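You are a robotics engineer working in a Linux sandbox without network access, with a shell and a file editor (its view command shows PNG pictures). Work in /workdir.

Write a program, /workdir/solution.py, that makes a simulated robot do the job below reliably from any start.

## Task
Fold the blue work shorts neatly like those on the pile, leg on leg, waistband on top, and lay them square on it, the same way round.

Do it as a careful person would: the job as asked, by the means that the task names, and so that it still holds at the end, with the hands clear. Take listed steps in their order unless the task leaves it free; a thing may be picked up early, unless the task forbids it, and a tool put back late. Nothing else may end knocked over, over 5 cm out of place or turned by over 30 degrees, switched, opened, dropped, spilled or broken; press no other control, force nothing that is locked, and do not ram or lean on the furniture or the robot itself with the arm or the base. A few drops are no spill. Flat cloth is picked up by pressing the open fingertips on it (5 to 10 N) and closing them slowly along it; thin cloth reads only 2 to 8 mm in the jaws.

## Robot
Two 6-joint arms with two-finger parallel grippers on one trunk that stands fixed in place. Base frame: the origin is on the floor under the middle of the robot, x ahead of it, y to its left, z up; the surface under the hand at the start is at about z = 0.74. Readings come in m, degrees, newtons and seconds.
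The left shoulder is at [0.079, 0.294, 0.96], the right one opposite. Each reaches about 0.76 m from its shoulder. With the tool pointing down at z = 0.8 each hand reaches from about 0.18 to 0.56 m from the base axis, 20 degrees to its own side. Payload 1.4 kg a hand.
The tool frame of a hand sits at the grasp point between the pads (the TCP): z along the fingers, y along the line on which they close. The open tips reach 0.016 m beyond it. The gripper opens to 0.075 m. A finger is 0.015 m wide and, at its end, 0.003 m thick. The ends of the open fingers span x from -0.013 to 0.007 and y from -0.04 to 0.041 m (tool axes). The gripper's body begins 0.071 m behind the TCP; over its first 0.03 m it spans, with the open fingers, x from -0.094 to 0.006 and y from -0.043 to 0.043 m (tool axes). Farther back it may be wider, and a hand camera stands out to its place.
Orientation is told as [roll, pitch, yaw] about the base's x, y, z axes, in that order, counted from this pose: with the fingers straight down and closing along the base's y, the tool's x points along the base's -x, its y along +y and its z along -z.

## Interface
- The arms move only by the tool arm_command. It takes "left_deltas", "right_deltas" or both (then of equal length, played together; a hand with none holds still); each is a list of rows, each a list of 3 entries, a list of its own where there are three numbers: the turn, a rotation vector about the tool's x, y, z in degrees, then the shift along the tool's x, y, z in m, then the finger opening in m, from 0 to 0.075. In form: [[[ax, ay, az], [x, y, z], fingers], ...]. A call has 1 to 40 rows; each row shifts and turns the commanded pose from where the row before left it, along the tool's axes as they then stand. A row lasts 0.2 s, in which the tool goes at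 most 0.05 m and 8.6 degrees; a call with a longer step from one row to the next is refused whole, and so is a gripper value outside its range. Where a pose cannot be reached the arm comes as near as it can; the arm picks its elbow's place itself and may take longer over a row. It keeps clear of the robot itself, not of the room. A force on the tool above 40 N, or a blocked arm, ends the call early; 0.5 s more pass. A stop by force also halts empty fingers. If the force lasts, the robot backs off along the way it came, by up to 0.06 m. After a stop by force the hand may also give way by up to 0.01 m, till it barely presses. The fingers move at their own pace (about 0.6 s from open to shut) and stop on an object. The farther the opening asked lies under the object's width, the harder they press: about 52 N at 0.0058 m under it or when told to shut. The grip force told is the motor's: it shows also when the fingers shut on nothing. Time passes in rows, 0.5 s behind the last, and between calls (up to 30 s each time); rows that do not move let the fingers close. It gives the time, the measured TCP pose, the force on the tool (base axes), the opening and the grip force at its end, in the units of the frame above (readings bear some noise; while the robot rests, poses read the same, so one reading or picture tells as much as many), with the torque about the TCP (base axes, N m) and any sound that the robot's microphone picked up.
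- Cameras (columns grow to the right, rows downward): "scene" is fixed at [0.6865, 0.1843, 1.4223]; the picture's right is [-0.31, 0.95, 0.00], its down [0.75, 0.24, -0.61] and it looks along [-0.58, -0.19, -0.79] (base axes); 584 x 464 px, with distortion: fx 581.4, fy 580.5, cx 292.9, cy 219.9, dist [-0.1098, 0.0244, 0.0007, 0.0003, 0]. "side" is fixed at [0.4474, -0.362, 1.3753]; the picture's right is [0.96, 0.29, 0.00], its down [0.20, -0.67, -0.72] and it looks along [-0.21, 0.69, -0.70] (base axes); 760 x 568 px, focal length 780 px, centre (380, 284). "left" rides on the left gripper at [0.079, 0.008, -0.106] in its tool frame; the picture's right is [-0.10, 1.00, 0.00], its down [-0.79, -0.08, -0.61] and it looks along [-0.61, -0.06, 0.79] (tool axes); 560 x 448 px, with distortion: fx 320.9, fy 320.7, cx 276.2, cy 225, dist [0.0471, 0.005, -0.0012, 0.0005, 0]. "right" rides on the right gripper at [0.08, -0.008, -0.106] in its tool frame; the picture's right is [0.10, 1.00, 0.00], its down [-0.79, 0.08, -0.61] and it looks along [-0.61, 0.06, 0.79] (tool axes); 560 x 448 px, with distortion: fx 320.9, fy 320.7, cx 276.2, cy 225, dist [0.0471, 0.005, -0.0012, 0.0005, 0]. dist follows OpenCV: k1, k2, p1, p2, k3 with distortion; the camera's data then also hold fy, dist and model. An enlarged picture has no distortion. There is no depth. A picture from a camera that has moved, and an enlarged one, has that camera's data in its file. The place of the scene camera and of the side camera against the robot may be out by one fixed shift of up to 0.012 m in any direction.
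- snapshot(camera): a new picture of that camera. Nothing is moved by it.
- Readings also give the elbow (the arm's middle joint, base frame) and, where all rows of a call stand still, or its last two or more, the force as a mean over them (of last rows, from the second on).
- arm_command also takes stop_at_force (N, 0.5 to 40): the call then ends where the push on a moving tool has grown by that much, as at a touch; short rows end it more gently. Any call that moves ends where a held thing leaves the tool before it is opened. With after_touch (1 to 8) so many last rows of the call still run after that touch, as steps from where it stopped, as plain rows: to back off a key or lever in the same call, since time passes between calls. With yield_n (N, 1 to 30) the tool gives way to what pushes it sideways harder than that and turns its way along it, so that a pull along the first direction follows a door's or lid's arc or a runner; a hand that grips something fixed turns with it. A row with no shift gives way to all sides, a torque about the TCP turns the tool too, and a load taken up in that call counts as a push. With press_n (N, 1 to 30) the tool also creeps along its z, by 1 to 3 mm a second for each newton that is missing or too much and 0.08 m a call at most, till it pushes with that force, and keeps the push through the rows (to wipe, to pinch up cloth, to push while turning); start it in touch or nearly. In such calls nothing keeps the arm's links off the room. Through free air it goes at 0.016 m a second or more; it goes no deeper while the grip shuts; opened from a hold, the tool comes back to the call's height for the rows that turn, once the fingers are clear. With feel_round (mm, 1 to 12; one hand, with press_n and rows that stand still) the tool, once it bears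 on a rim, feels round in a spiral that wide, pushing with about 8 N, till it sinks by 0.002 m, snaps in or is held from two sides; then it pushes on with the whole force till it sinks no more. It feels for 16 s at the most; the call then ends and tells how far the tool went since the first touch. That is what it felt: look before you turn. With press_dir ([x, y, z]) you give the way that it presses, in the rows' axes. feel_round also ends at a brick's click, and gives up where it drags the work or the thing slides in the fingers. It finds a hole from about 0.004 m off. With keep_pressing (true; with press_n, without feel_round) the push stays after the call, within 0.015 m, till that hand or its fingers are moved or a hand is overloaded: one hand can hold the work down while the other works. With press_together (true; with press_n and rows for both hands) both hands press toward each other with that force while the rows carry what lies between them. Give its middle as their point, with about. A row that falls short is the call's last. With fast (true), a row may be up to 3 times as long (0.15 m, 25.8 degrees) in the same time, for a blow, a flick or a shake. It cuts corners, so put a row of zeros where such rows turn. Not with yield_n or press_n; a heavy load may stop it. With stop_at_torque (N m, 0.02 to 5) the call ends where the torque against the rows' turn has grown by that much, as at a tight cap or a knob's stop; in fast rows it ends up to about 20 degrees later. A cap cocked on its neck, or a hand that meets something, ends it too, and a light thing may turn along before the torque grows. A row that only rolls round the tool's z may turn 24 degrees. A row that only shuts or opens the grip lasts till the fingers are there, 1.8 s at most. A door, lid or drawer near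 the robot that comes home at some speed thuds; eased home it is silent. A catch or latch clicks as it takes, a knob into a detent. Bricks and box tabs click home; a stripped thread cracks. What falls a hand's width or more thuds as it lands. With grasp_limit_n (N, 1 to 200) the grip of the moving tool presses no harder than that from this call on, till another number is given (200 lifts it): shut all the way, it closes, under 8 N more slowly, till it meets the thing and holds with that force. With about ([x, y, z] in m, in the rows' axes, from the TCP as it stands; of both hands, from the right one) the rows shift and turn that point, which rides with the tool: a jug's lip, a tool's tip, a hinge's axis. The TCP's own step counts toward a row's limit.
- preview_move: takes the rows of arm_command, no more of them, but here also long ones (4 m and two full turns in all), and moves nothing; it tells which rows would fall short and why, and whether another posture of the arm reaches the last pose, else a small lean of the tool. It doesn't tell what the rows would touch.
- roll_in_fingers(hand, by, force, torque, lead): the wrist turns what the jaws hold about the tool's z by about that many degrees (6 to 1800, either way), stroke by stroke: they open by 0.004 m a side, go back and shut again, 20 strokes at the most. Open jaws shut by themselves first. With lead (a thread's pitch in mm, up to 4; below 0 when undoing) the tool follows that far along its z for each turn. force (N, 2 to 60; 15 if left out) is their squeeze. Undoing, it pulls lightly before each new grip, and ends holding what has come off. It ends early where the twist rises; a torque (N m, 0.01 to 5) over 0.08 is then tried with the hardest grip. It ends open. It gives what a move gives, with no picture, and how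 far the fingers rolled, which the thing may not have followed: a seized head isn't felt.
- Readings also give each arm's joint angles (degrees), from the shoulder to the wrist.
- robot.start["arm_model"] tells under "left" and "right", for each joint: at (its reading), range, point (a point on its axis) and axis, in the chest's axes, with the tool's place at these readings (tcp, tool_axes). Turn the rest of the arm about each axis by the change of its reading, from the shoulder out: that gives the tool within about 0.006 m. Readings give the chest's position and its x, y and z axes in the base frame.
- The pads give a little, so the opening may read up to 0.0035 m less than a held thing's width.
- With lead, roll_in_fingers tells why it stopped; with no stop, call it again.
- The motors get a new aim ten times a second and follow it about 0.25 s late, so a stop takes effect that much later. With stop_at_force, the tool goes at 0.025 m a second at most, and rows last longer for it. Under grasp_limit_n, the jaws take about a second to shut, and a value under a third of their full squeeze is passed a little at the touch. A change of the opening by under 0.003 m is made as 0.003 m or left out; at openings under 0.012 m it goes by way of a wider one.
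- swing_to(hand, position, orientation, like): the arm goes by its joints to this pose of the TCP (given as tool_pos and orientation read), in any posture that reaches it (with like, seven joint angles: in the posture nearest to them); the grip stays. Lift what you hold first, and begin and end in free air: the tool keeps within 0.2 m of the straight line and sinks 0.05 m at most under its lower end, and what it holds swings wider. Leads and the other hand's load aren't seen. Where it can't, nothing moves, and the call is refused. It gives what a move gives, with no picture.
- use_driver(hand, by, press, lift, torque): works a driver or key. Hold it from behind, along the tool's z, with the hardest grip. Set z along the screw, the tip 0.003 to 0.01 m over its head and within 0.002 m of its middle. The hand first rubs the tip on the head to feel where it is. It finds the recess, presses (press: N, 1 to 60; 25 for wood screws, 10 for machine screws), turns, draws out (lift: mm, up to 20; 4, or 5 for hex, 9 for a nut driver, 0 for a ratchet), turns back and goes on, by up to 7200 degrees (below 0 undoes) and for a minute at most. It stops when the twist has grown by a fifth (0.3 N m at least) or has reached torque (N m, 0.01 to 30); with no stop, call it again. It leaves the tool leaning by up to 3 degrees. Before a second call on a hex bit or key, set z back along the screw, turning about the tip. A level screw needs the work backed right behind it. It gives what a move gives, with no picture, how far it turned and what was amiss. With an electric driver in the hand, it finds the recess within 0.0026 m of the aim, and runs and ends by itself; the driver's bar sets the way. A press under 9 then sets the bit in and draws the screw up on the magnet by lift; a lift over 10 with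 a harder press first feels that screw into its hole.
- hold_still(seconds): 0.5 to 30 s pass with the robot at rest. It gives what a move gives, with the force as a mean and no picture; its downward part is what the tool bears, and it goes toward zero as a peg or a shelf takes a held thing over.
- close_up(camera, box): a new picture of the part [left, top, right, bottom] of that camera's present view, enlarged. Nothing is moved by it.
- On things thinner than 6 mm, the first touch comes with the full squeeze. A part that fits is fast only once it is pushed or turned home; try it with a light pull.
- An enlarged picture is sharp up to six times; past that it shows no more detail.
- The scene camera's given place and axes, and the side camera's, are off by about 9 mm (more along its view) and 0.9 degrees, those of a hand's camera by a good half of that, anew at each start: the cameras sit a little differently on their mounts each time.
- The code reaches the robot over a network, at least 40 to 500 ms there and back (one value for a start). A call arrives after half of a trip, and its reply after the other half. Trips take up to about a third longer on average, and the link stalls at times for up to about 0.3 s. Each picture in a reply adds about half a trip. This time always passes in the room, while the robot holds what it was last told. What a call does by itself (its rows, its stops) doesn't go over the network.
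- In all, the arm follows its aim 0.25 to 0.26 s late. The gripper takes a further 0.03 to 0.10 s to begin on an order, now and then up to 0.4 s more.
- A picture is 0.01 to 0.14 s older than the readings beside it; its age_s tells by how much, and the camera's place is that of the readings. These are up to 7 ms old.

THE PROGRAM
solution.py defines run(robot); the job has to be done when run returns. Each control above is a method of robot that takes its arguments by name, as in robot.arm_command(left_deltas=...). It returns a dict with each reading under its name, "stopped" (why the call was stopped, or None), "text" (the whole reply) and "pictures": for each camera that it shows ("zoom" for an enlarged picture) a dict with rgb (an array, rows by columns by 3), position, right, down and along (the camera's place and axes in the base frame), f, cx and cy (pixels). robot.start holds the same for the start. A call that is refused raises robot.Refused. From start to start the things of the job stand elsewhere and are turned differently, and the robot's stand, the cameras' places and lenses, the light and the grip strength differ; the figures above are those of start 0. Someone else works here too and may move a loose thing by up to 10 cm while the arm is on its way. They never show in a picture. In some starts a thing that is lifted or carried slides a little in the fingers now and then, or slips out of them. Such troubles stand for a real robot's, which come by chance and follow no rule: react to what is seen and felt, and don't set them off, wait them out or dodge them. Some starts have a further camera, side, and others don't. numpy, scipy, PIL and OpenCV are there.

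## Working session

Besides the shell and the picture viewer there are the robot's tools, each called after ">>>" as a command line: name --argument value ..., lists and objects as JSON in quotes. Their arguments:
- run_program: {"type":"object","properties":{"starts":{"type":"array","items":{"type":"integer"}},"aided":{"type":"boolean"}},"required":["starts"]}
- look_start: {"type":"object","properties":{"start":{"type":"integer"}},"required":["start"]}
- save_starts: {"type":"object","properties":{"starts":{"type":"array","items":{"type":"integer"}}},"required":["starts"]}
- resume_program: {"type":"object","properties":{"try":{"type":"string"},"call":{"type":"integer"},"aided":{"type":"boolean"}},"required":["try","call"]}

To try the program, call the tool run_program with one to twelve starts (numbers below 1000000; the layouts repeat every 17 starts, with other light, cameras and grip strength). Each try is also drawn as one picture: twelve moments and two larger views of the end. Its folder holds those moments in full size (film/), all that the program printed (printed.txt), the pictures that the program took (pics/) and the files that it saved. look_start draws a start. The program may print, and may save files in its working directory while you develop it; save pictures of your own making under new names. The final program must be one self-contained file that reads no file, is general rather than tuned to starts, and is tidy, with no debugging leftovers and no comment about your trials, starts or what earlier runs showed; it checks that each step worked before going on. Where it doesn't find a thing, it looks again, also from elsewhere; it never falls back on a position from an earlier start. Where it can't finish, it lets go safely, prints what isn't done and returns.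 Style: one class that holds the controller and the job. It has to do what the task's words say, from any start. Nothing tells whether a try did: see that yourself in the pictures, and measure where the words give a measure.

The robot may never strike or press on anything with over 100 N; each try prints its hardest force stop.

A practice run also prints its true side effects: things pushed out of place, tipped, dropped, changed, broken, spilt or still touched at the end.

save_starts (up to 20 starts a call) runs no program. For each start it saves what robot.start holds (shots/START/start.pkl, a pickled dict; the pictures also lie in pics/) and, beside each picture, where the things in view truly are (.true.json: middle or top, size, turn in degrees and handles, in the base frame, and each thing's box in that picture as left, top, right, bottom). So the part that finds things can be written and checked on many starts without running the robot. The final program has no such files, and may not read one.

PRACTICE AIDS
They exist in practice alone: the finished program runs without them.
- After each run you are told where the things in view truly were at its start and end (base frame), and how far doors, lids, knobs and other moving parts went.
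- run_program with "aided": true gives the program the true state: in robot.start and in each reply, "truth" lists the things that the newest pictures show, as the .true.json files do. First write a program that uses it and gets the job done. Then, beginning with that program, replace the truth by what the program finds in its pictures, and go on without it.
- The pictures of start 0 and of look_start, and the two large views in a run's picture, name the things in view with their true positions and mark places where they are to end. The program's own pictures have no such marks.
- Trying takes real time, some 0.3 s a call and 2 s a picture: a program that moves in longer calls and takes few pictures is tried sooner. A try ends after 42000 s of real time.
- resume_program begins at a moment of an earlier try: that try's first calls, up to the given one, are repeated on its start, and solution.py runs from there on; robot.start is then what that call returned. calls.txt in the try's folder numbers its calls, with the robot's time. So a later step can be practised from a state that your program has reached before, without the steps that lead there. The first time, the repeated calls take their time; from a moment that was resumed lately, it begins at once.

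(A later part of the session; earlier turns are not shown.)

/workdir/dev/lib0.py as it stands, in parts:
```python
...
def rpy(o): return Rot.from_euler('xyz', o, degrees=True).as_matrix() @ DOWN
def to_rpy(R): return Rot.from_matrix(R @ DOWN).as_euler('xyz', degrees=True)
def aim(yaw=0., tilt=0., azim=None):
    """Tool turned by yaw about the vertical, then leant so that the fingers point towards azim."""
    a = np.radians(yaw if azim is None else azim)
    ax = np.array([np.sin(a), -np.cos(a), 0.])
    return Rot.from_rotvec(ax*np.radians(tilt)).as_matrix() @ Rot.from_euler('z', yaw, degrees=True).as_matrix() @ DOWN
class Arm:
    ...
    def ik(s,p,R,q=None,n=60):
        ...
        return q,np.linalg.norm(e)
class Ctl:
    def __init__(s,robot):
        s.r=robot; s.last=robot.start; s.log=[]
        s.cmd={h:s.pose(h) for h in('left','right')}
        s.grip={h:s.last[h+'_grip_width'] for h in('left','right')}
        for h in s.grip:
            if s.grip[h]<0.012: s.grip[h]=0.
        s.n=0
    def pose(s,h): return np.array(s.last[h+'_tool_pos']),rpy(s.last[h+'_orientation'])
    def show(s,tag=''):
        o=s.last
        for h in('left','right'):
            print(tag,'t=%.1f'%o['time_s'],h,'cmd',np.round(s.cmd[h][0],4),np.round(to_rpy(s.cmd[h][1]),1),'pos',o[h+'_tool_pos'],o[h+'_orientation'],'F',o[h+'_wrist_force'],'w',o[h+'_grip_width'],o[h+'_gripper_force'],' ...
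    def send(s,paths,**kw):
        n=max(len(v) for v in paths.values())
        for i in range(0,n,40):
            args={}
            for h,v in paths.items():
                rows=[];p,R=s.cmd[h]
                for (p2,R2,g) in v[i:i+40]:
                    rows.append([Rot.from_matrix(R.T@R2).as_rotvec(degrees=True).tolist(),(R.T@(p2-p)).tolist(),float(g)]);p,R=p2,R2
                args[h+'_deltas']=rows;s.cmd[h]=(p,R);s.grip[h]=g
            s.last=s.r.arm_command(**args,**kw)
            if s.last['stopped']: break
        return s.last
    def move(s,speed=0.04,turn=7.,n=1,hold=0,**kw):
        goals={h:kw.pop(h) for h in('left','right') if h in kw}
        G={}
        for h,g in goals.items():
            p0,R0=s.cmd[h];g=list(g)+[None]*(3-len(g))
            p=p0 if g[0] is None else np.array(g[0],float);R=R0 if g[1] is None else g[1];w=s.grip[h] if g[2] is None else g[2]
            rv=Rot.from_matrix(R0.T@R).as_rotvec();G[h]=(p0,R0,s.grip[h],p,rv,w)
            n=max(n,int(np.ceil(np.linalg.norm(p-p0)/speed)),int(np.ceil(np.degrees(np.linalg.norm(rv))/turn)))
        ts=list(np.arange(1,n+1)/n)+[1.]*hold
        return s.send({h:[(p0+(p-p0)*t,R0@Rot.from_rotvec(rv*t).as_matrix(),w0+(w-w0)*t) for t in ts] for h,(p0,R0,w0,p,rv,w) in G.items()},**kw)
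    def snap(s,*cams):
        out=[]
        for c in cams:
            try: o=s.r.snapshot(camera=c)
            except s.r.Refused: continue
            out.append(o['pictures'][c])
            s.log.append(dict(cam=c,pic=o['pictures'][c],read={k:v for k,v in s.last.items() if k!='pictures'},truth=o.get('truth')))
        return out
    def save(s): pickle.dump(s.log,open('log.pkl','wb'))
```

View /workdir/runs/003_start0/film.png

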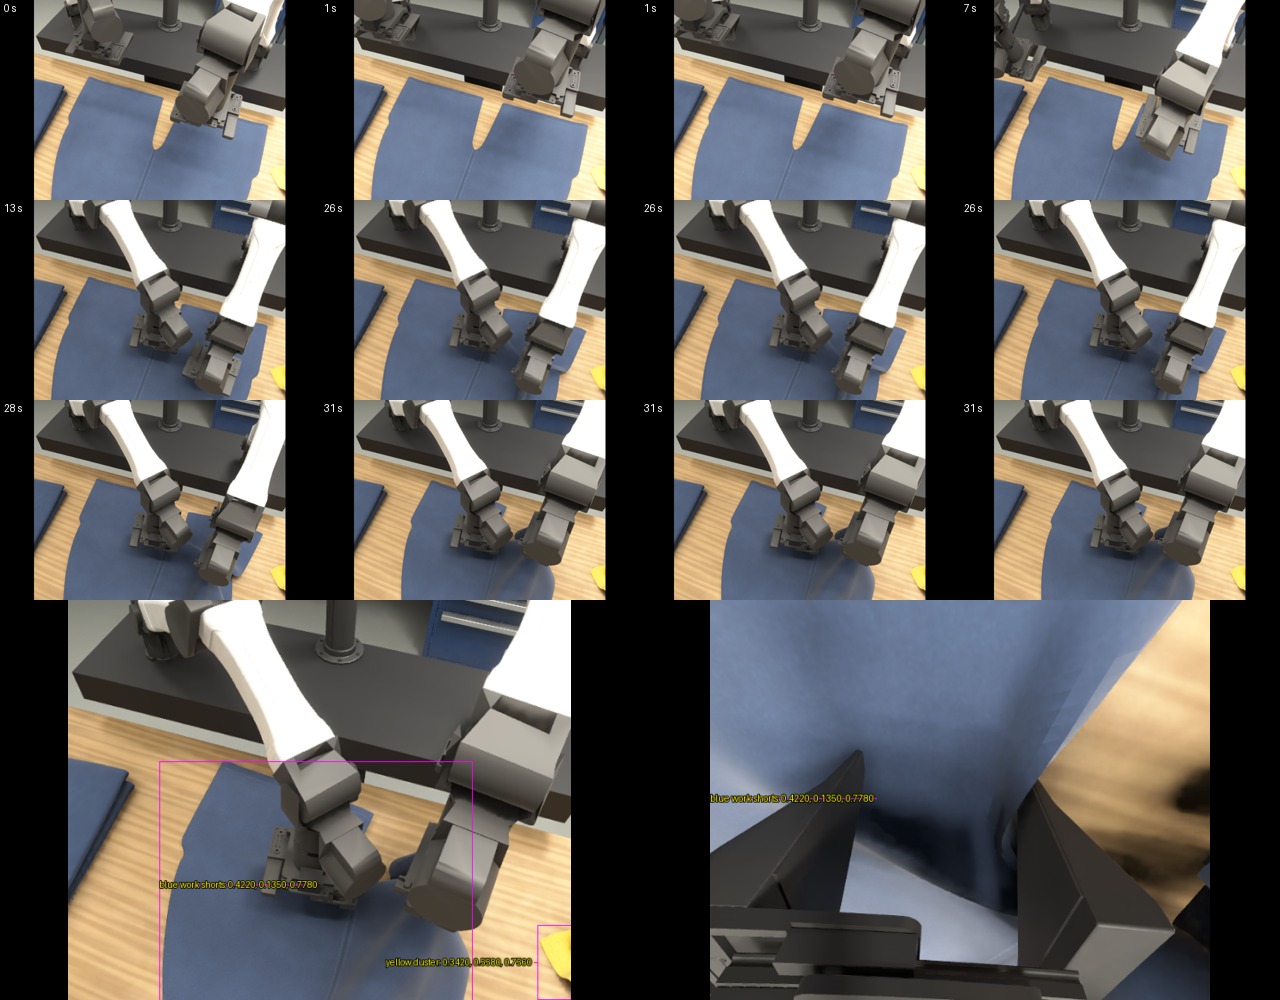

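```bash
cd /workdir; ls -l --time-style=full-iso runs/003_start0 runs/003_start0/pics/*.png runs/003_start0/film | awk '{print $7,$9}'; grep -v "^\[{" runs/003_start0/printed.txt | sed -n 90,125p | cut -c1-300; grep "stopped in" runs/003_start0/printed.txt | sed 's/.*stopped in/stopped in/' | sort -u
```

```text
00:00:00.000000000 runs/003_start0/pics/000_left.png
00:00:00.000000000 runs/003_start0/pics/000_right.png
00:00:00.000000000 runs/003_start0/pics/000_scene.png
00:00:00.000000000 runs/003_start0/pics/000_side.png
00:00:00.000000000 runs/003_start0/pics/002_left.png
00:00:00.000000000 runs/003_start0/pics/003_right.png
00:00:00.000000000 runs/003_start0/pics/004_scene.png
00:00:00.000000000 runs/003_start0/pics/009_left.png
00:00:00.000000000 runs/003_start0/pics/010_right.png
00:00:00.000000000 runs/003_start0/pics/013_left.png
00:00:00.000000000 runs/003_start0/pics/014_right.png
00:00:00.000000000 runs/003_start0/pics/016_left.png
00:00:00.000000000 runs/003_start0/pics/017_right.png
00:00:00.000000000 runs/003_start0/pics/020_left.png
00:00:00.000000000 runs/003_start0/pics/021_right.png
00:00:00.000000000 runs/003_start0/pics/024_left.png
00:00:00.000000000 runs/003_start0/pics/028_left.png
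00:00:00.000000000 runs/003_start0/pics/029_scene.png
00:00:00.000000000 runs/003_start0/pics/030_side.png
00:00:00.000000000 runs/003_start0/pics/032_left.png
00:00:00.000000000 runs/003_start0/pics/033_scene.png
00:00:00.000000000 runs/003_start0/pics/034_side.png
00:00:00.000000000 runs/003_start0/pics/036_left.png
00:00:00.000000000 runs/003_start0/pics/037_scene.png
00:00:00.000000000 runs/003_start0/pics/038_side.png
 
 
 
00:00:00.000000000 calls.txt
11:02:04.594079761 film
00:00:00.000000000 film.png
11:00:54.278082919 log.pkl
11:00:54.236002418 pics
11:00:54.258082920 printed.txt
10:53:29.117337312 solution.py
 
 
 
00:00:00.000000000 00_0s.png
00:00:00.000000000 01_1s.png
00:00:00.000000000 02_1s.png
00:00:00.000000000 03_7s.png
00:00:00.000000000 04_13s.png
00:00:00.000000000 05_26s.png
00:00:00.000000000 06_26s.png
00:00:00.000000000 07_26s.png
00:00:00.000000000 08_28s.png
00:00:00.000000000 09_31s.png
00:00:00.000000000 10_31s.png
00:00:00.000000000 11_31s.png
chest position: [-0.0002, -0.0002, 0.9601]
chest axes: [[1.0, 0.0, 0.0001], [0.0, 1.0, 0.0001], [-0.0001, -0.0001, 1.0]]
stops so far: 2, the hardest at 51 N
i t=26.3 left cmd [0.35 0.3  0.74] [0. 0. 0.] pos [0.375, 0.2588, 0.757] [0.8, -0.6, -6.6] F [0.5, -1.0, 10.0] w 0.0057 11.2 q [7.7, 36.5, 0.0, 111.0, 31.9, 90.8, 1.1] None
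i t=26.3 right cmd [ 0.35 -0.1   0.85] [-0.  0.  0.] pos [0.3249, 0.0887, 0.77] [-1.2, -1.7, 6.6] F [1.2, 1.2, -0.1] w 0.075 0.1 q [52.6, 63.2, 0.0, 56.0, 60.4, 92.1, 46.1] None
time_s: 26.3
left_tool_pos: [0.375, 0.2588, 0.757]
left_orientation: [0.8, -0.6, -6.6]
left_wrist_force: [0.5, -1.0, 10.0]
left_mean force: [0.84, -0.89, 9.7]
left_moment: [0.04, 0.05, -0.01]
left_grip_width: 0.0057
left_gripper_force: 11.2
left_joint angles: [7.7, 36.5, 0.0, 111.0, 31.9, 90.8, 1.1]
left_elbow: [0.236, 0.2761, 1.172]
right_tool_pos: [0.3249, 0.0887, 0.77]
right_orientation: [-1.2, -1.7, 6.6]
right_wrist_force: [1.2, 1.2, -0.1]
right_mean force: [1.59, 1.89, -0.28]
right_moment: [-0.03, 0.03, 0.0]
right_grip_width: 0.075
right_gripper_force: 0.1
right_joint angles: [52.6, 63.2, 0.0, 56.0, 60.4, 92.1, 46.1]
right_elbow: [0.2152, -0.0971, 1.0791]
left joints allow a turn about the tool's z of: [30.0, -120.0]
chest position: [-0.0002, -0.0002, 0.9601]
chest axes: [[1.0, 0.0, 0.0001], [0.0, 1.0, 0.0001], [-0.0001, -0.0001, 1.0]]
stops so far: 2, the hardest at 51 N
j t=28.1 left cmd [0.35 0.3  0.8 ] [0. 0. 0.] pos [0.3768, 0.2575, 0.8119] [0.7, -1.4, -6.8] F [1.6, -0.1, -3.1] w 0.0053 10.2 q [7.9, 28.8, 0.0, 108.2, 41.7, 90.8, 1.1] None
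j t=28.1 right cmd [ 0.35 -0.1   0.85] [-0.  0.  0.] pos [0.3248, 0.0887, 0.77] [-1.2, -1.7, 6.6] F [0.9, 0.5, -1.0] w 0.075 0.0 q [52.6, 63.2, 0.0, 56.0, 60.4, 92.1, 46.1] None
time_s: 28.1
left_tool_pos: [0.3768, 0.2575, 0.8119]
left_orientation: [0.7, -1.4, -6.8]
left_wrist_force: [1.6, -0.1, -3.1]
left_moment: [-0.04, -0.03, -0.03]
left_grip_width: 0.0053
stopped in row 1 (left hand): the force on the tool changed by as much as was asked; the commanded pose now lies on the row's line, as far along as the tool got
stopped in row 11 (left hand): the force on the tool passed its limit at 40 N (the readings are from after the stop); the commanded pose is now the measured one
stopped in row 2 (left hand): the force on the tool passed its limit at 51 N (the readings are from after the stop); the commanded pose is now the measured one
```

```bash
cd /workdir; cat > dev/mont.py <<'E'
import sys,cv2,numpy as np,glob,os
def mont(files,out,w=470,cols=4):
    ims=[]
    for f in files:
        im=cv2.imread(f) if isinstance(f,str) else f
        h=int(w*0.8); s=min(w/im.shape[1],h/im.shape[0])
        im=cv2.resize(im,None,fx=s,fy=s,interpolation=cv2.INTER_AREA)
        t=np.zeros((h,w,3),np.uint8);t[:im.shape[0],:im.shape[1]]=im[:h,:w]
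        if isinstance(f,str): cv2.putText(t,os.path.basename(f)[:-4],(4,16),0,0.5,(0,0,255),1)
        ims.append(t)
    while len(ims)%cols: ims.append(ims[0]*0)
    cv2.imwrite(out,np.vstack([np.hstack(ims[i:i+cols]) for i in range(0,len(ims),cols)]))
if __name__=='__main__':
    mont(sys.argv[3:],'/workdir/tmp/a.png',int(sys.argv[1]),int(sys.argv[2]))
E
cd runs/003_start0/pics; python3 ../../../dev/mont.py 420 4 013*.png 014*.png 016*.png 017*.png 024*.png 028*.png 032*.png 036*.png 030*.png 034*.png 038*.png 037*.png
```

```text
(no output)
```

View /workdir/tmp/a.png

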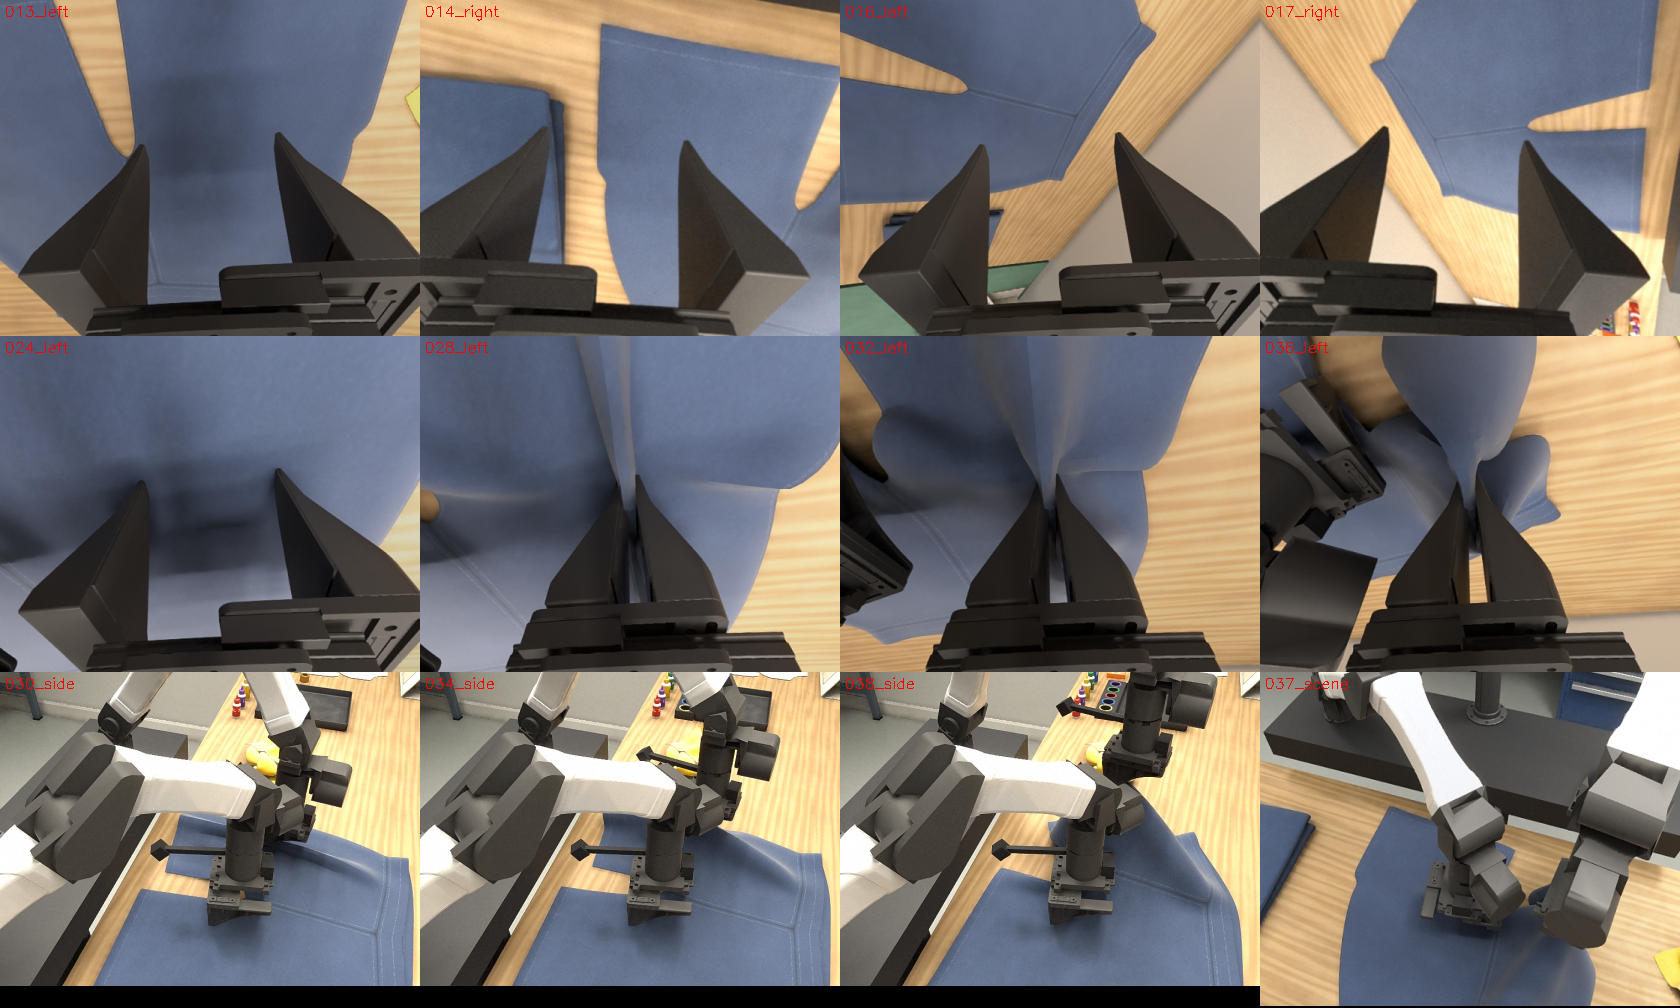

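```bash
cd /workdir; which gcc cc g++ clang tcc rustc go as ld; python3 -c "import numba" ; lscpu | grep -E "Model name|Flags" | cut -c1-900; cat > dev/cam.py <<'E'
import numpy as np,cv2
def KD(p):
    return np.array([[p['f'],0,p['cx']],[0,p.get('fy',p['f']),p['cy']],[0,0,1.]]),np.array(p.get('dist',np.zeros(5)),float)
def RC(p): return np.array([p['right'],p['down'],p['along']]),np.array(p['position'])
def proj(p,X,R=None,C=None):
    K,D=KD(p)
    if R is None: R,C=RC(p)
    Y=(np.asarray(X,float).reshape(-1,3)-C)@R.T
    z=np.maximum(Y[:,2],1e-3);x=Y[:,0]/z;y=Y[:,1]/z;r=x*x+y*y
    k=1+D[0]*r+D[1]*r*r+D[4]*r**3
    u=x*k+2*D[2]*x*y+D[3]*(r+2*x*x);v=y*k+D[2]*(r+2*y*y)+2*D[3]*x*y
    o=np.c_[K[0,0]*u+K[0,2],K[1,1]*v+K[1,2]]
    o[(Y[:,2]<0.01)|(r>2.5)]=-1e4
    return o
def ortho(p,z=0.742,box=(0.1,0.9,-0.85,0.6),res=0.002,R=None,C=None):
    xs=np.arange(box[1],box[0],-res);ys=np.arange(box[3],box[2],-res)
    X,Y=np.meshgrid(xs,ys,indexing='ij')
    uv=proj(p,np.c_[X.ravel(),Y.ravel(),np.full(X.size,z)],R,C).reshape(*X.shape,2).astype(np.float32)
    return cv2.remap(p['rgb'],uv,None,cv2.INTER_LINEAR)
E
cat > tmp/t.py <<'E'
import sys;sys.path.insert(0,'dev')
from cam import *;from mont import mont;import pickle
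L=pickle.load(open('runs/003_start0/log.pkl','rb'))
ims=[]
for e in L[:9]:
    o=np.ascontiguousarray(ortho(e['pic'])[:,:,::-1])
    for t in L[0]['truth']:
        if t['name']=='blue work shorts':
            for c in t['corners']+[t['neck']]: cv2.circle(o,(int((0.6-c[1])/.002),int((0.9-c[0])/.002)),4,(0,0,255),-1)
    ims.append(o)
cv2.imwrite('tmp/a.png',np.vstack([np.hstack(ims[i:i+3]) for i in (0,3,6)]))
E
python3 tmp/t.py
```

```text
which: no gcc in (/usr/local/sbin:/usr/local/bin:/usr/sbin:/usr/bin:/sbin:/bin)
which: no cc in (/usr/local/sbin:/usr/local/bin:/usr/sbin:/usr/bin:/sbin:/bin)
which: no g++ in (/usr/local/sbin:/usr/local/bin:/usr/sbin:/usr/bin:/sbin:/bin)
which: no clang in (/usr/local/sbin:/usr/local/bin:/usr/sbin:/usr/bin:/sbin:/bin)
which: no tcc in (/usr/local/sbin:/usr/local/bin:/usr/sbin:/usr/bin:/sbin:/bin)
which: no rustc in (/usr/local/sbin:/usr/local/bin:/usr/sbin:/usr/bin:/sbin:/bin)
which: no go in (/usr/local/sbin:/usr/local/bin:/usr/sbin:/usr/bin:/sbin:/bin)
which: no as in (/usr/local/sbin:/usr/local/bin:/usr/sbin:/usr/bin:/sbin:/bin)
which: no ld in (/usr/local/sbin:/usr/local/bin:/usr/sbin:/usr/bin:/sbin:/bin)
Traceback (most recent call last):
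  File "<string>", line 1, in <module>
    import numba
ModuleNotFoundError: No module named 'numba'
bash: lscpu: command not found
```

View /workdir/tmp/a.png

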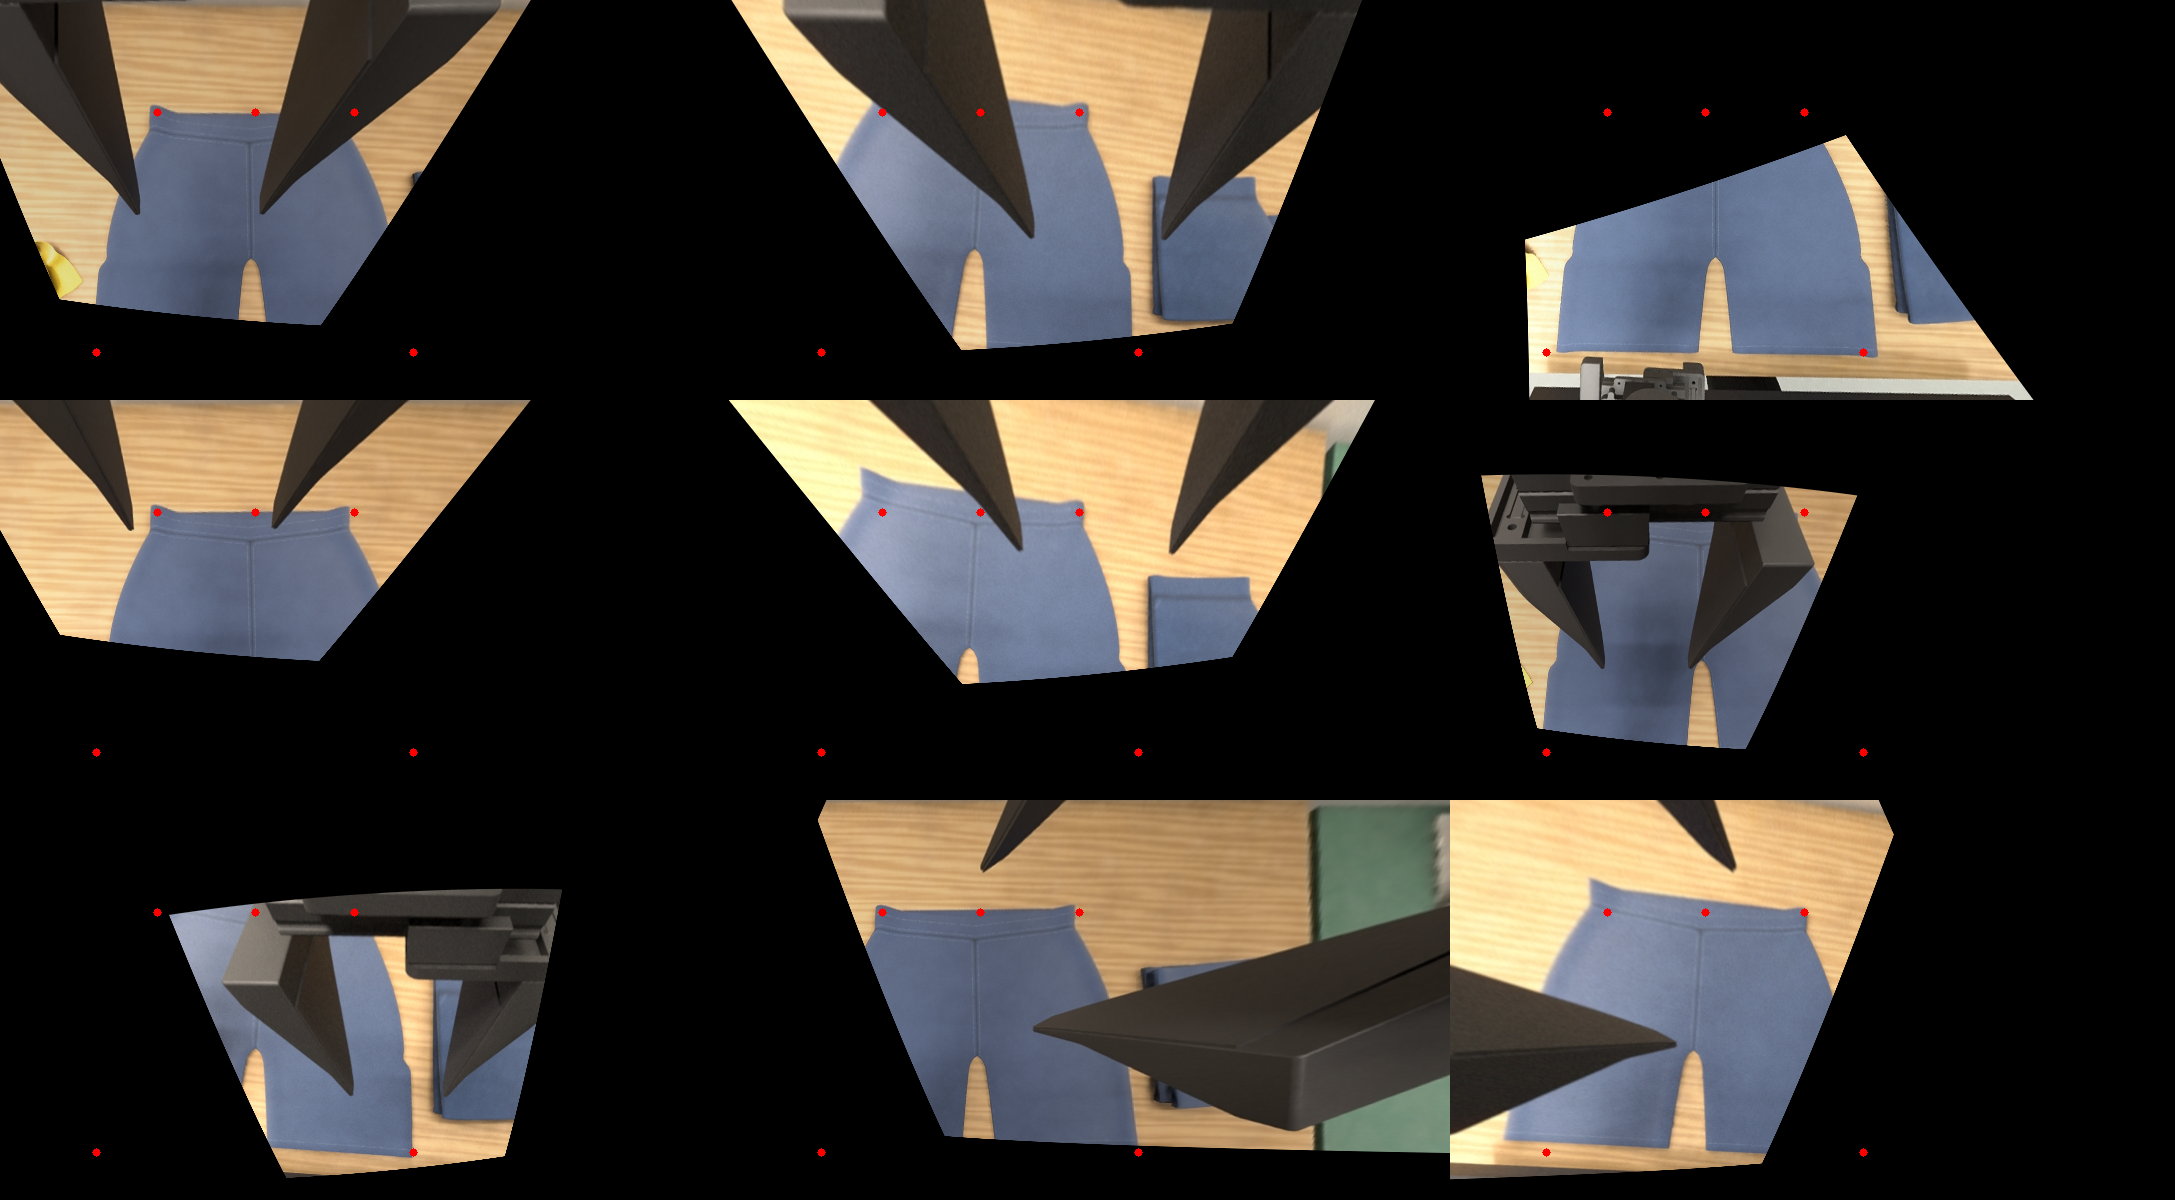

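```bash
cd /workdir; python3 - <<'E'
s=open('dev/lib0.py').read()
s=s[:s.index('class Ctl:')]+'''class Ctl:
    def __init__(s,robot):
        s.r=robot; s.last=robot.start; s.log=[]; s.t0=time.time(); s.calls=0
        s.grip={h:s.last[h+'_grip_width'] for h in('left','right')}
        for h in s.grip:
            if s.grip[h]<0.02: s.grip[h]=0.
        m=robot.start.get('arm_model') or MODEL
        s.arm={h:Arm(m[h],np.array([0,0,0.96])) for h in('left','right')}
    def pose(s,h): return np.array(s.last[h+'_tool_pos']),rpy(s.last[h+'_orientation'])
    def q(s,h): return np.array(s.last[h+'_joint angles'])[[0,1,3,4,5,6]]
    def truth(s,name='blue work shorts'):
        return [t for t in s.last.get('truth',[]) if t['name']==name]
    def show(s,tag,hs=('left','right')):
        o=s.last
        for h in hs:
            print('#%d %s t=%.1f wall=%.0f'%(s.calls,tag,o['time_s'],time.time()-s.t0),h[0],o[h+'_tool_pos'],o[h+'_orientation'],'F',o[h+'_wrist_force'],'w',o[h+'_grip_width'],o[h+'_gripper_force'],o['stopped'] or '')
        for l in o['text'].split('\\n'):
            if ':' not in l or 'reach' in l or 'short' in l or 'sound' in l: print('    !',l[:250])
    def tr(s):
        for t in s.truth(): print('    truth',t['own_corners'],'neck',t['neck'],'top',t['top_z'],'open',t['lies_open'])
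    def send(s,paths,tag='',**kw):
        n=max(len(v) for v in paths.values())
        for h,v in paths.items():
            q=s.q(h)
            for k,(p,R,g) in enumerate(v):
                q,e=s.arm[h].ik(p,R,q)
                if e>0.004: print('UNREACHABLE',tag,h,k,p,round(e,3)); raise RuntimeError('reach')
        cur={h:s.pose(h) for h in paths}
        for i in range(0,n,40):
            args={}
            for h,v in paths.items():
                rows=[];p,R=cur[h]
                for (p2,R2,g) in v[i:i+40]:
                    rows.append([Rot.from_matrix(R.T@R2).as_rotvec(degrees=True).tolist(),(R.T@(p2-p)).tolist(),float(g)]);p,R=p2,R2
                args[h+'_deltas']=rows;cur[h]=(p,R);s.grip[h]=g
            s.last=s.r.arm_command(**args,**kw); s.calls+=1
            s.show(tag,paths)
            if s.last['stopped']: break
        return s.last
    def move(s,tag='',speed=0.045,turn=8.,n=1,hold=0,**kw):
        """left/right: one goal (p,R,w) or a list of them."""
        goals={h:kw.pop(h) for h in('left','right') if h in kw}
        goals={h:(g if isinstance(g,list) else [g]) for h,g in goals.items()}
        cur={h:(*s.pose(h),s.grip[h]) for h in goals};paths={h:[] for h in goals}
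        for k in range(max(len(g) for g in goals.values())):
            G={};m=n
            for h,gs in goals.items():
                g=gs[min(k,len(gs)-1)];p0,R0,w0=cur[h];g=list(g)+[None]*(3-len(g))
                p=p0 if g[0] is None else np.array(g[0],float);R=R0 if g[1] is None else g[1];w=w0 if g[2] is None else g[2]
                rv=Rot.from_matrix(R0.T@R).as_rotvec();G[h]=(p0,R0,w0,p,rv,w);cur[h]=(p,R,w)
                m=max(m,int(np.ceil(np.linalg.norm(p-p0)/speed)),int(np.ceil(np.degrees(np.linalg.norm(rv))/turn)))
            for h,(p0,R0,w0,p,rv,w) in G.items():
                paths[h]+=[(p0+(p-p0)*t,R0@Rot.from_rotvec(rv*t).as_matrix(),w0+(w-w0)*t) for t in np.arange(1,m+1)/m]
        for h in paths: paths[h]+=[paths[h][-1]]*hold
        return s.send(paths,tag,**kw)
    def snap(s,*cams):
        out=[]
        for c in cams:
            try: o=s.r.snapshot(camera=c)
            except s.r.Refused: continue
            s.calls+=1
            out.append(o['pictures'][c])
            s.log.append(dict(cam=c,pic=o['pictures'][c],read={k:v for k,v in s.last.items() if k!='pictures'},truth=o.get('truth')))
        print('    snap',cams,'wall=%.0f'%(time.time()-s.t0))
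        return out
    def save(s): pickle.dump(s.log,open('log.pkl','wb'))
def run(robot):
    c=Ctl(robot)
    try: job(c)
    except RuntimeError as e: print('ERR',e)
    finally: c.save()
'''
import pickle
m=pickle.load(open('shots/0/start.pkl','rb'))['arm_model']
open('dev/lib1.py','w').write(s+'MODEL='+repr(m)+'\n')
E
cat > tmp/t.py <<'E'
import sys;sys.path.insert(0,'dev')
from cam import *;import pickle
L=pickle.load(open('runs/003_start0/log.pkl','rb'))
for i in (0,2):
  o=ortho(L[i]['pic'],box=(0.1,0.9,-0.4,0.6),res=0.001).astype(int)
  m=(o[...,2]>o[...,0]+15)
  for x in np.arange(0.2,0.69,0.02):
    r=m[int(round((0.9-x)*1000))].astype(int); e=np.nonzero(np.diff(r))[0]
    print(i,round(x,2),np.round(0.6-e/1000,3))
E
python3 tmp/t.py
cat > dev/e2.py <<'E'
def job(c):
    t=c.truth()[0]; x0=t['own_corners'][0][0]; yc=t['neck'][1]
    key=tuple(c.last['left_tool_pos']); var=VARS.get(key,0); print('variant',var)
    x=x0+0.225
    if var==0: L=0.262; R=aim(0); w=0.04
    if var==1: L=0.283; R=aim(0); w=0.06
    if var==2: L=0.270; R=aim(-90); w=0.04
    c.move('over',left=([x,yc+L,0.80],R,w),right=([0.33,-0.42,1.05],aim(65,15,30)))
    c.move('low',left=([x,yc+L,0.768],R),speed=0.02)
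    c.move('press',left=(None,),n=4,press_n=7); c.snap('left')
    c.move('shut',left=(None,None,0.),n=3,press_n=7); c.snap('left','right'); c.tr()
    def pt(a):
        f=a/180
        RR=aim(0 if var<2 else -90,28*f,-56)
        return ([x,yc+L*np.cos(np.radians(a)),0.765+0.17*np.sin(np.radians(a))+0.02*f],RR)
    for A in ([10,20,40,60],[80,100,120],[140,160,170,180]):
        c.move('arc',left=[pt(a) for a in A],speed=0.03); c.snap('left','right','scene'); c.tr()
    c.move('open',left=(None,None,0.04)); c.snap('left'); c.tr()
    c.move('up',left=[([x,yc-L-0.02,0.85],aim(0 if var<2 else -90,28,-56)),([0.36,0.15,1.03],aim(-50,10,-20))]); c.snap('left','right','scene','side'); c.tr()
E
python3 - <<'E'
import pickle
V={tuple(pickle.load(open(f'/workdir/shots/{s}/start.pkl','rb'))['left_tool_pos']):i for i,s in enumerate([0,5,7])}
open('/workdir/dev/e2.py','a').write('VARS='+repr(V)+'\n')
E
cat > dev/fake.py <<'E'
"""Kinematic stand-in for the robot, to catch program errors before a slow try."""
import sys,pickle,json,glob,copy,numpy as np
from scipy.spatial.transform import Rotation as Rot
sys.path.insert(0,'/workdir/dev')
from lib1 import Arm,rpy,to_rpy
class Fake:
    class Refused(Exception): pass
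    def __init__(s,n,state=None):
        s.start=pickle.load(open(f'/workdir/shots/{n}/start.pkl','rb'))
        T=[]
        for f in glob.glob(f'/workdir/shots/{n}/pics/*.true.json'): T=max(T,json.load(open(f))['things'],key=len)
        s.start['truth']=T
        if state: s.start.update(state)
        s.o=dict(s.start); s.arm={h:Arm(s.start['arm_model'][h],np.array([0,0,.96])) for h in('left','right')}
    def snapshot(s,camera): return dict(s.o,pictures=s.start['pictures'])
    def hold_still(s,seconds): return s.o
    def arm_command(s,**k):
        o=dict(s.o)
        for h in('left','right'):
            rows=k.get(h+'_deltas')
            if not rows: continue
            assert len(rows)<=40
            p=np.array(o[h+'_tool_pos']);R=rpy(o[h+'_orientation']);q=np.array(o[h+'_joint angles'])[[0,1,3,4,5,6]]
            for a,d,g in rows:
                assert np.linalg.norm(a)<=8.6 and np.linalg.norm(d)<=0.05 and 0<=g<=0.075,(a,d,g)
                p=p+R@d;R=R@Rot.from_rotvec(a,degrees=True).as_matrix();q,e=s.arm[h].ik(p,R,q)
            if 'press_n' in k: p[2]=0.757
            o[h+'_tool_pos']=np.round(p,4).tolist();o[h+'_orientation']=np.round(to_rpy(R),1).tolist();o[h+'_grip_width']=max(g,0.005)
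            o[h+'_joint angles']=np.insert(q,2,0).tolist();n=len(rows)
        o['time_s']+=0.5+0.2*n;s.o=o;return o
if __name__=='__main__':
    import os;os.chdir('/workdir/tmp')
    for n in sys.argv[1:]:
        g={};exec(open('/workdir/solution.py').read(),g);g['run'](Fake(int(n)))
E
cat dev/lib1.py dev/e2.py > solution.py; python3 dev/fake.py 0 5 7 | grep -v -E "snap|truth"
```

```text
0 0.2 []
0 0.22 []
0 0.24 []
0 0.26 [ 0.068 -0.047]
0 0.28 [ 0.314  0.125  0.071 -0.061]
0 0.3 [ 0.408  0.123  0.073 -0.075]
0 0.32 [ 0.406  0.121  0.075 -0.088]
0 0.34 [ 0.404  0.119  0.078 -0.102]
0 0.36 [ 0.402  0.116  0.081 -0.115]
0 0.38 [ 0.388  0.107  0.091 -0.129]
0 0.4 [ 0.386 -0.142]
0 0.42 [ 0.384 -0.155]
0 0.44 [ 0.381 -0.168]
0 0.46 [ 0.376 -0.169]
0 0.48 [ 0.371  0.337  0.322  0.083  0.066 -0.163]
0 0.5 [ 0.365  0.354  0.322  0.083  0.047 -0.156]
0 0.52 [ 0.324  0.08   0.028 -0.149]
0 0.54 [ 0.327  0.076  0.007 -0.141 -0.23  -0.233]
0 0.56 [ 0.331  0.071 -0.018 -0.131]
0 0.58 [ 0.332  0.066 -0.043 -0.121]
0 0.6 [ 0.321  0.062 -0.069 -0.111]
0 0.62 [ 0.31   0.057 -0.095 -0.099]
0 0.64 [0.3   0.051]
0 0.66 [0.3   0.046]
0 0.68 [0.298 0.27 ]
2 0.2 [ 0.386  0.106  0.035 -0.251]
2 0.22 [ 0.386  0.104  0.037 -0.249]
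2 0.24 [ 0.384  0.102  0.039 -0.247]
2 0.26 [ 0.382  0.101  0.041 -0.246 -0.319]
2 0.28 [ 0.381  0.098  0.043 -0.244 -0.295]
2 0.3 [ 0.378  0.096  0.045 -0.242 -0.294 -0.308 -0.311]
2 0.32 [ 0.376  0.094  0.048 -0.24  -0.291]
2 0.34 [ 0.374  0.091  0.05  -0.238 -0.289 -0.392]
2 0.36 [ 0.372  0.088  0.053 -0.235 -0.287 -0.377]
2 0.38 [ 0.364  0.08   0.061 -0.223 -0.285 -0.363]
2 0.4 [ 0.355 -0.219 -0.283 -0.349]
2 0.42 [ 0.354 -0.216 -0.281 -0.335]
2 0.44 [ 0.35  -0.213 -0.28  -0.321]
2 0.46 [ 0.32  -0.208 -0.28  -0.286 -0.287 -0.307]
2 0.48 [ 0.254 -0.203 -0.277 -0.293]
2 0.5 [ 0.19  -0.196 -0.276 -0.278]
2 0.52 [ 0.127 -0.189]
2 0.54 [ 0.067 -0.181]
2 0.56 [ 0.008 -0.172]
2 0.58 [-0.049 -0.162]
2 0.6 [-0.105 -0.152]
2 0.62 []
2 0.64 []
2 0.66 []
2 0.68 []
variant 0
#1 over t=2.3 wall=0 l [0.42, 0.352, 0.8] [-0.0, 0.0, -0.0] F [-0.5, 0.7, 0.6] w 0.04 0.0 
#1 over t=2.3 wall=0 r [0.33, -0.42, 1.05] [-8.7, -12.2, 65.9] F [-0.6, -0.5, -0.7] w 0.075 0.1 
#2 low t=3.2 wall=0 l [0.42, 0.352, 0.768] [0.0, 0.0, 0.0] F [-0.5, 0.7, 0.6] w 0.04 0.0 
#3 press t=4.5 wall=0 l [0.42, 0.352, 0.757] [0.0, 0.0, 0.0] F [-0.5, 0.7, 0.6] w 0.04 0.0 
#5 shut t=5.6 wall=0 l [0.42, 0.352, 0.757] [0.0, 0.0, 0.0] F [-0.5, 0.7, 0.6] w 0.005 0.0 
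#8 arc t=8.1 wall=0 l [0.42, 0.221, 0.9189] [-7.8, -5.2, 0.4] F [-0.5, 0.7, 0.6] w 0.005 0.0 
#12 arc t=10.6 wall=0 l [0.42, -0.041, 0.9256] [-15.6, -10.3, 1.4] F [-0.5, 0.7, 0.6] w 0.005 0.0 
#16 arc t=12.7 wall=0 l [0.42, -0.172, 0.785] [-23.8, -15.2, 3.2] F [-0.5, 0.7, 0.6] w 0.005 0.0 
#20 open t=13.4 wall=0 l [0.42, -0.172, 0.785] [-23.8, -15.2, 3.2] F [-0.5, 0.7, 0.6] w 0.04 0.0 
#22 up t=16.1 wall=0 l [0.36, 0.15, 1.03] [5.0, -8.6, -50.4] F [-0.5, 0.7, 0.6] w 0.04 0.0 
variant 1Traceback (most recent call last):
  File "/workdir/dev/fake.py", line 34, in <module>
    g={};exec(open('/workdir/solution.py').read(),g);g['run'](Fake(int(n)))
                                                     ~~~~~~~~^^^^^^^^^^^^^^
  File "<string>", line 105, in run
  File "<string>", line 116, in job
  File "<string>", line 91, in move
  File "<string>", line 72, in send
  File "/workdir/dev/fake.py", line 25, in arm_command
    assert np.linalg.norm(a)<=8.6 and np.linalg.norm(d)<=0.05 and 0<=g<=0.075,(a,d,g)
           ^^^^^^^^^^^^^^^^^^^^^^^^^^^^^^^^^^^^^^^^^^^^^^^^^^^^^^^^^^^^^^^^^^
AssertionError: ([0.06257295799402976, -1.7265456761917926, -7.145276117753657], [-0.0064663006546419296, -0.04131200202300422, -0.007255131024079076], 0.0751)
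```

```bash
cd /workdir; sed -i 's/float(g)\]);p,R=p2,R2/float(np.clip(g,0,0.075))]);p,R=p2,R2/' dev/lib1.py; sed -i 's/L=0.262/L=0.258/;s/L=0.283/L=0.278/;s/L=0.270/L=0.267/' dev/e2.py; cat dev/lib1.py dev/e2.py > solution.py; python3 dev/fake.py 0 5 7 | grep -E "ERR|UNRE|Error|up"
```

```text
#22 up t=15.9 wall=0 l [0.36, 0.15, 1.03] [5.0, -8.6, -50.4] F [-0.5, 0.7, 0.6] w 0.04 0.0 
UNREACHABLE up left 1 [ 0.42  -0.208  0.85 ] 0.008
ERR reach
UNREACHABLE up left 1 [ 0.42  -0.197  0.85 ] 0.008
ERR reach
```

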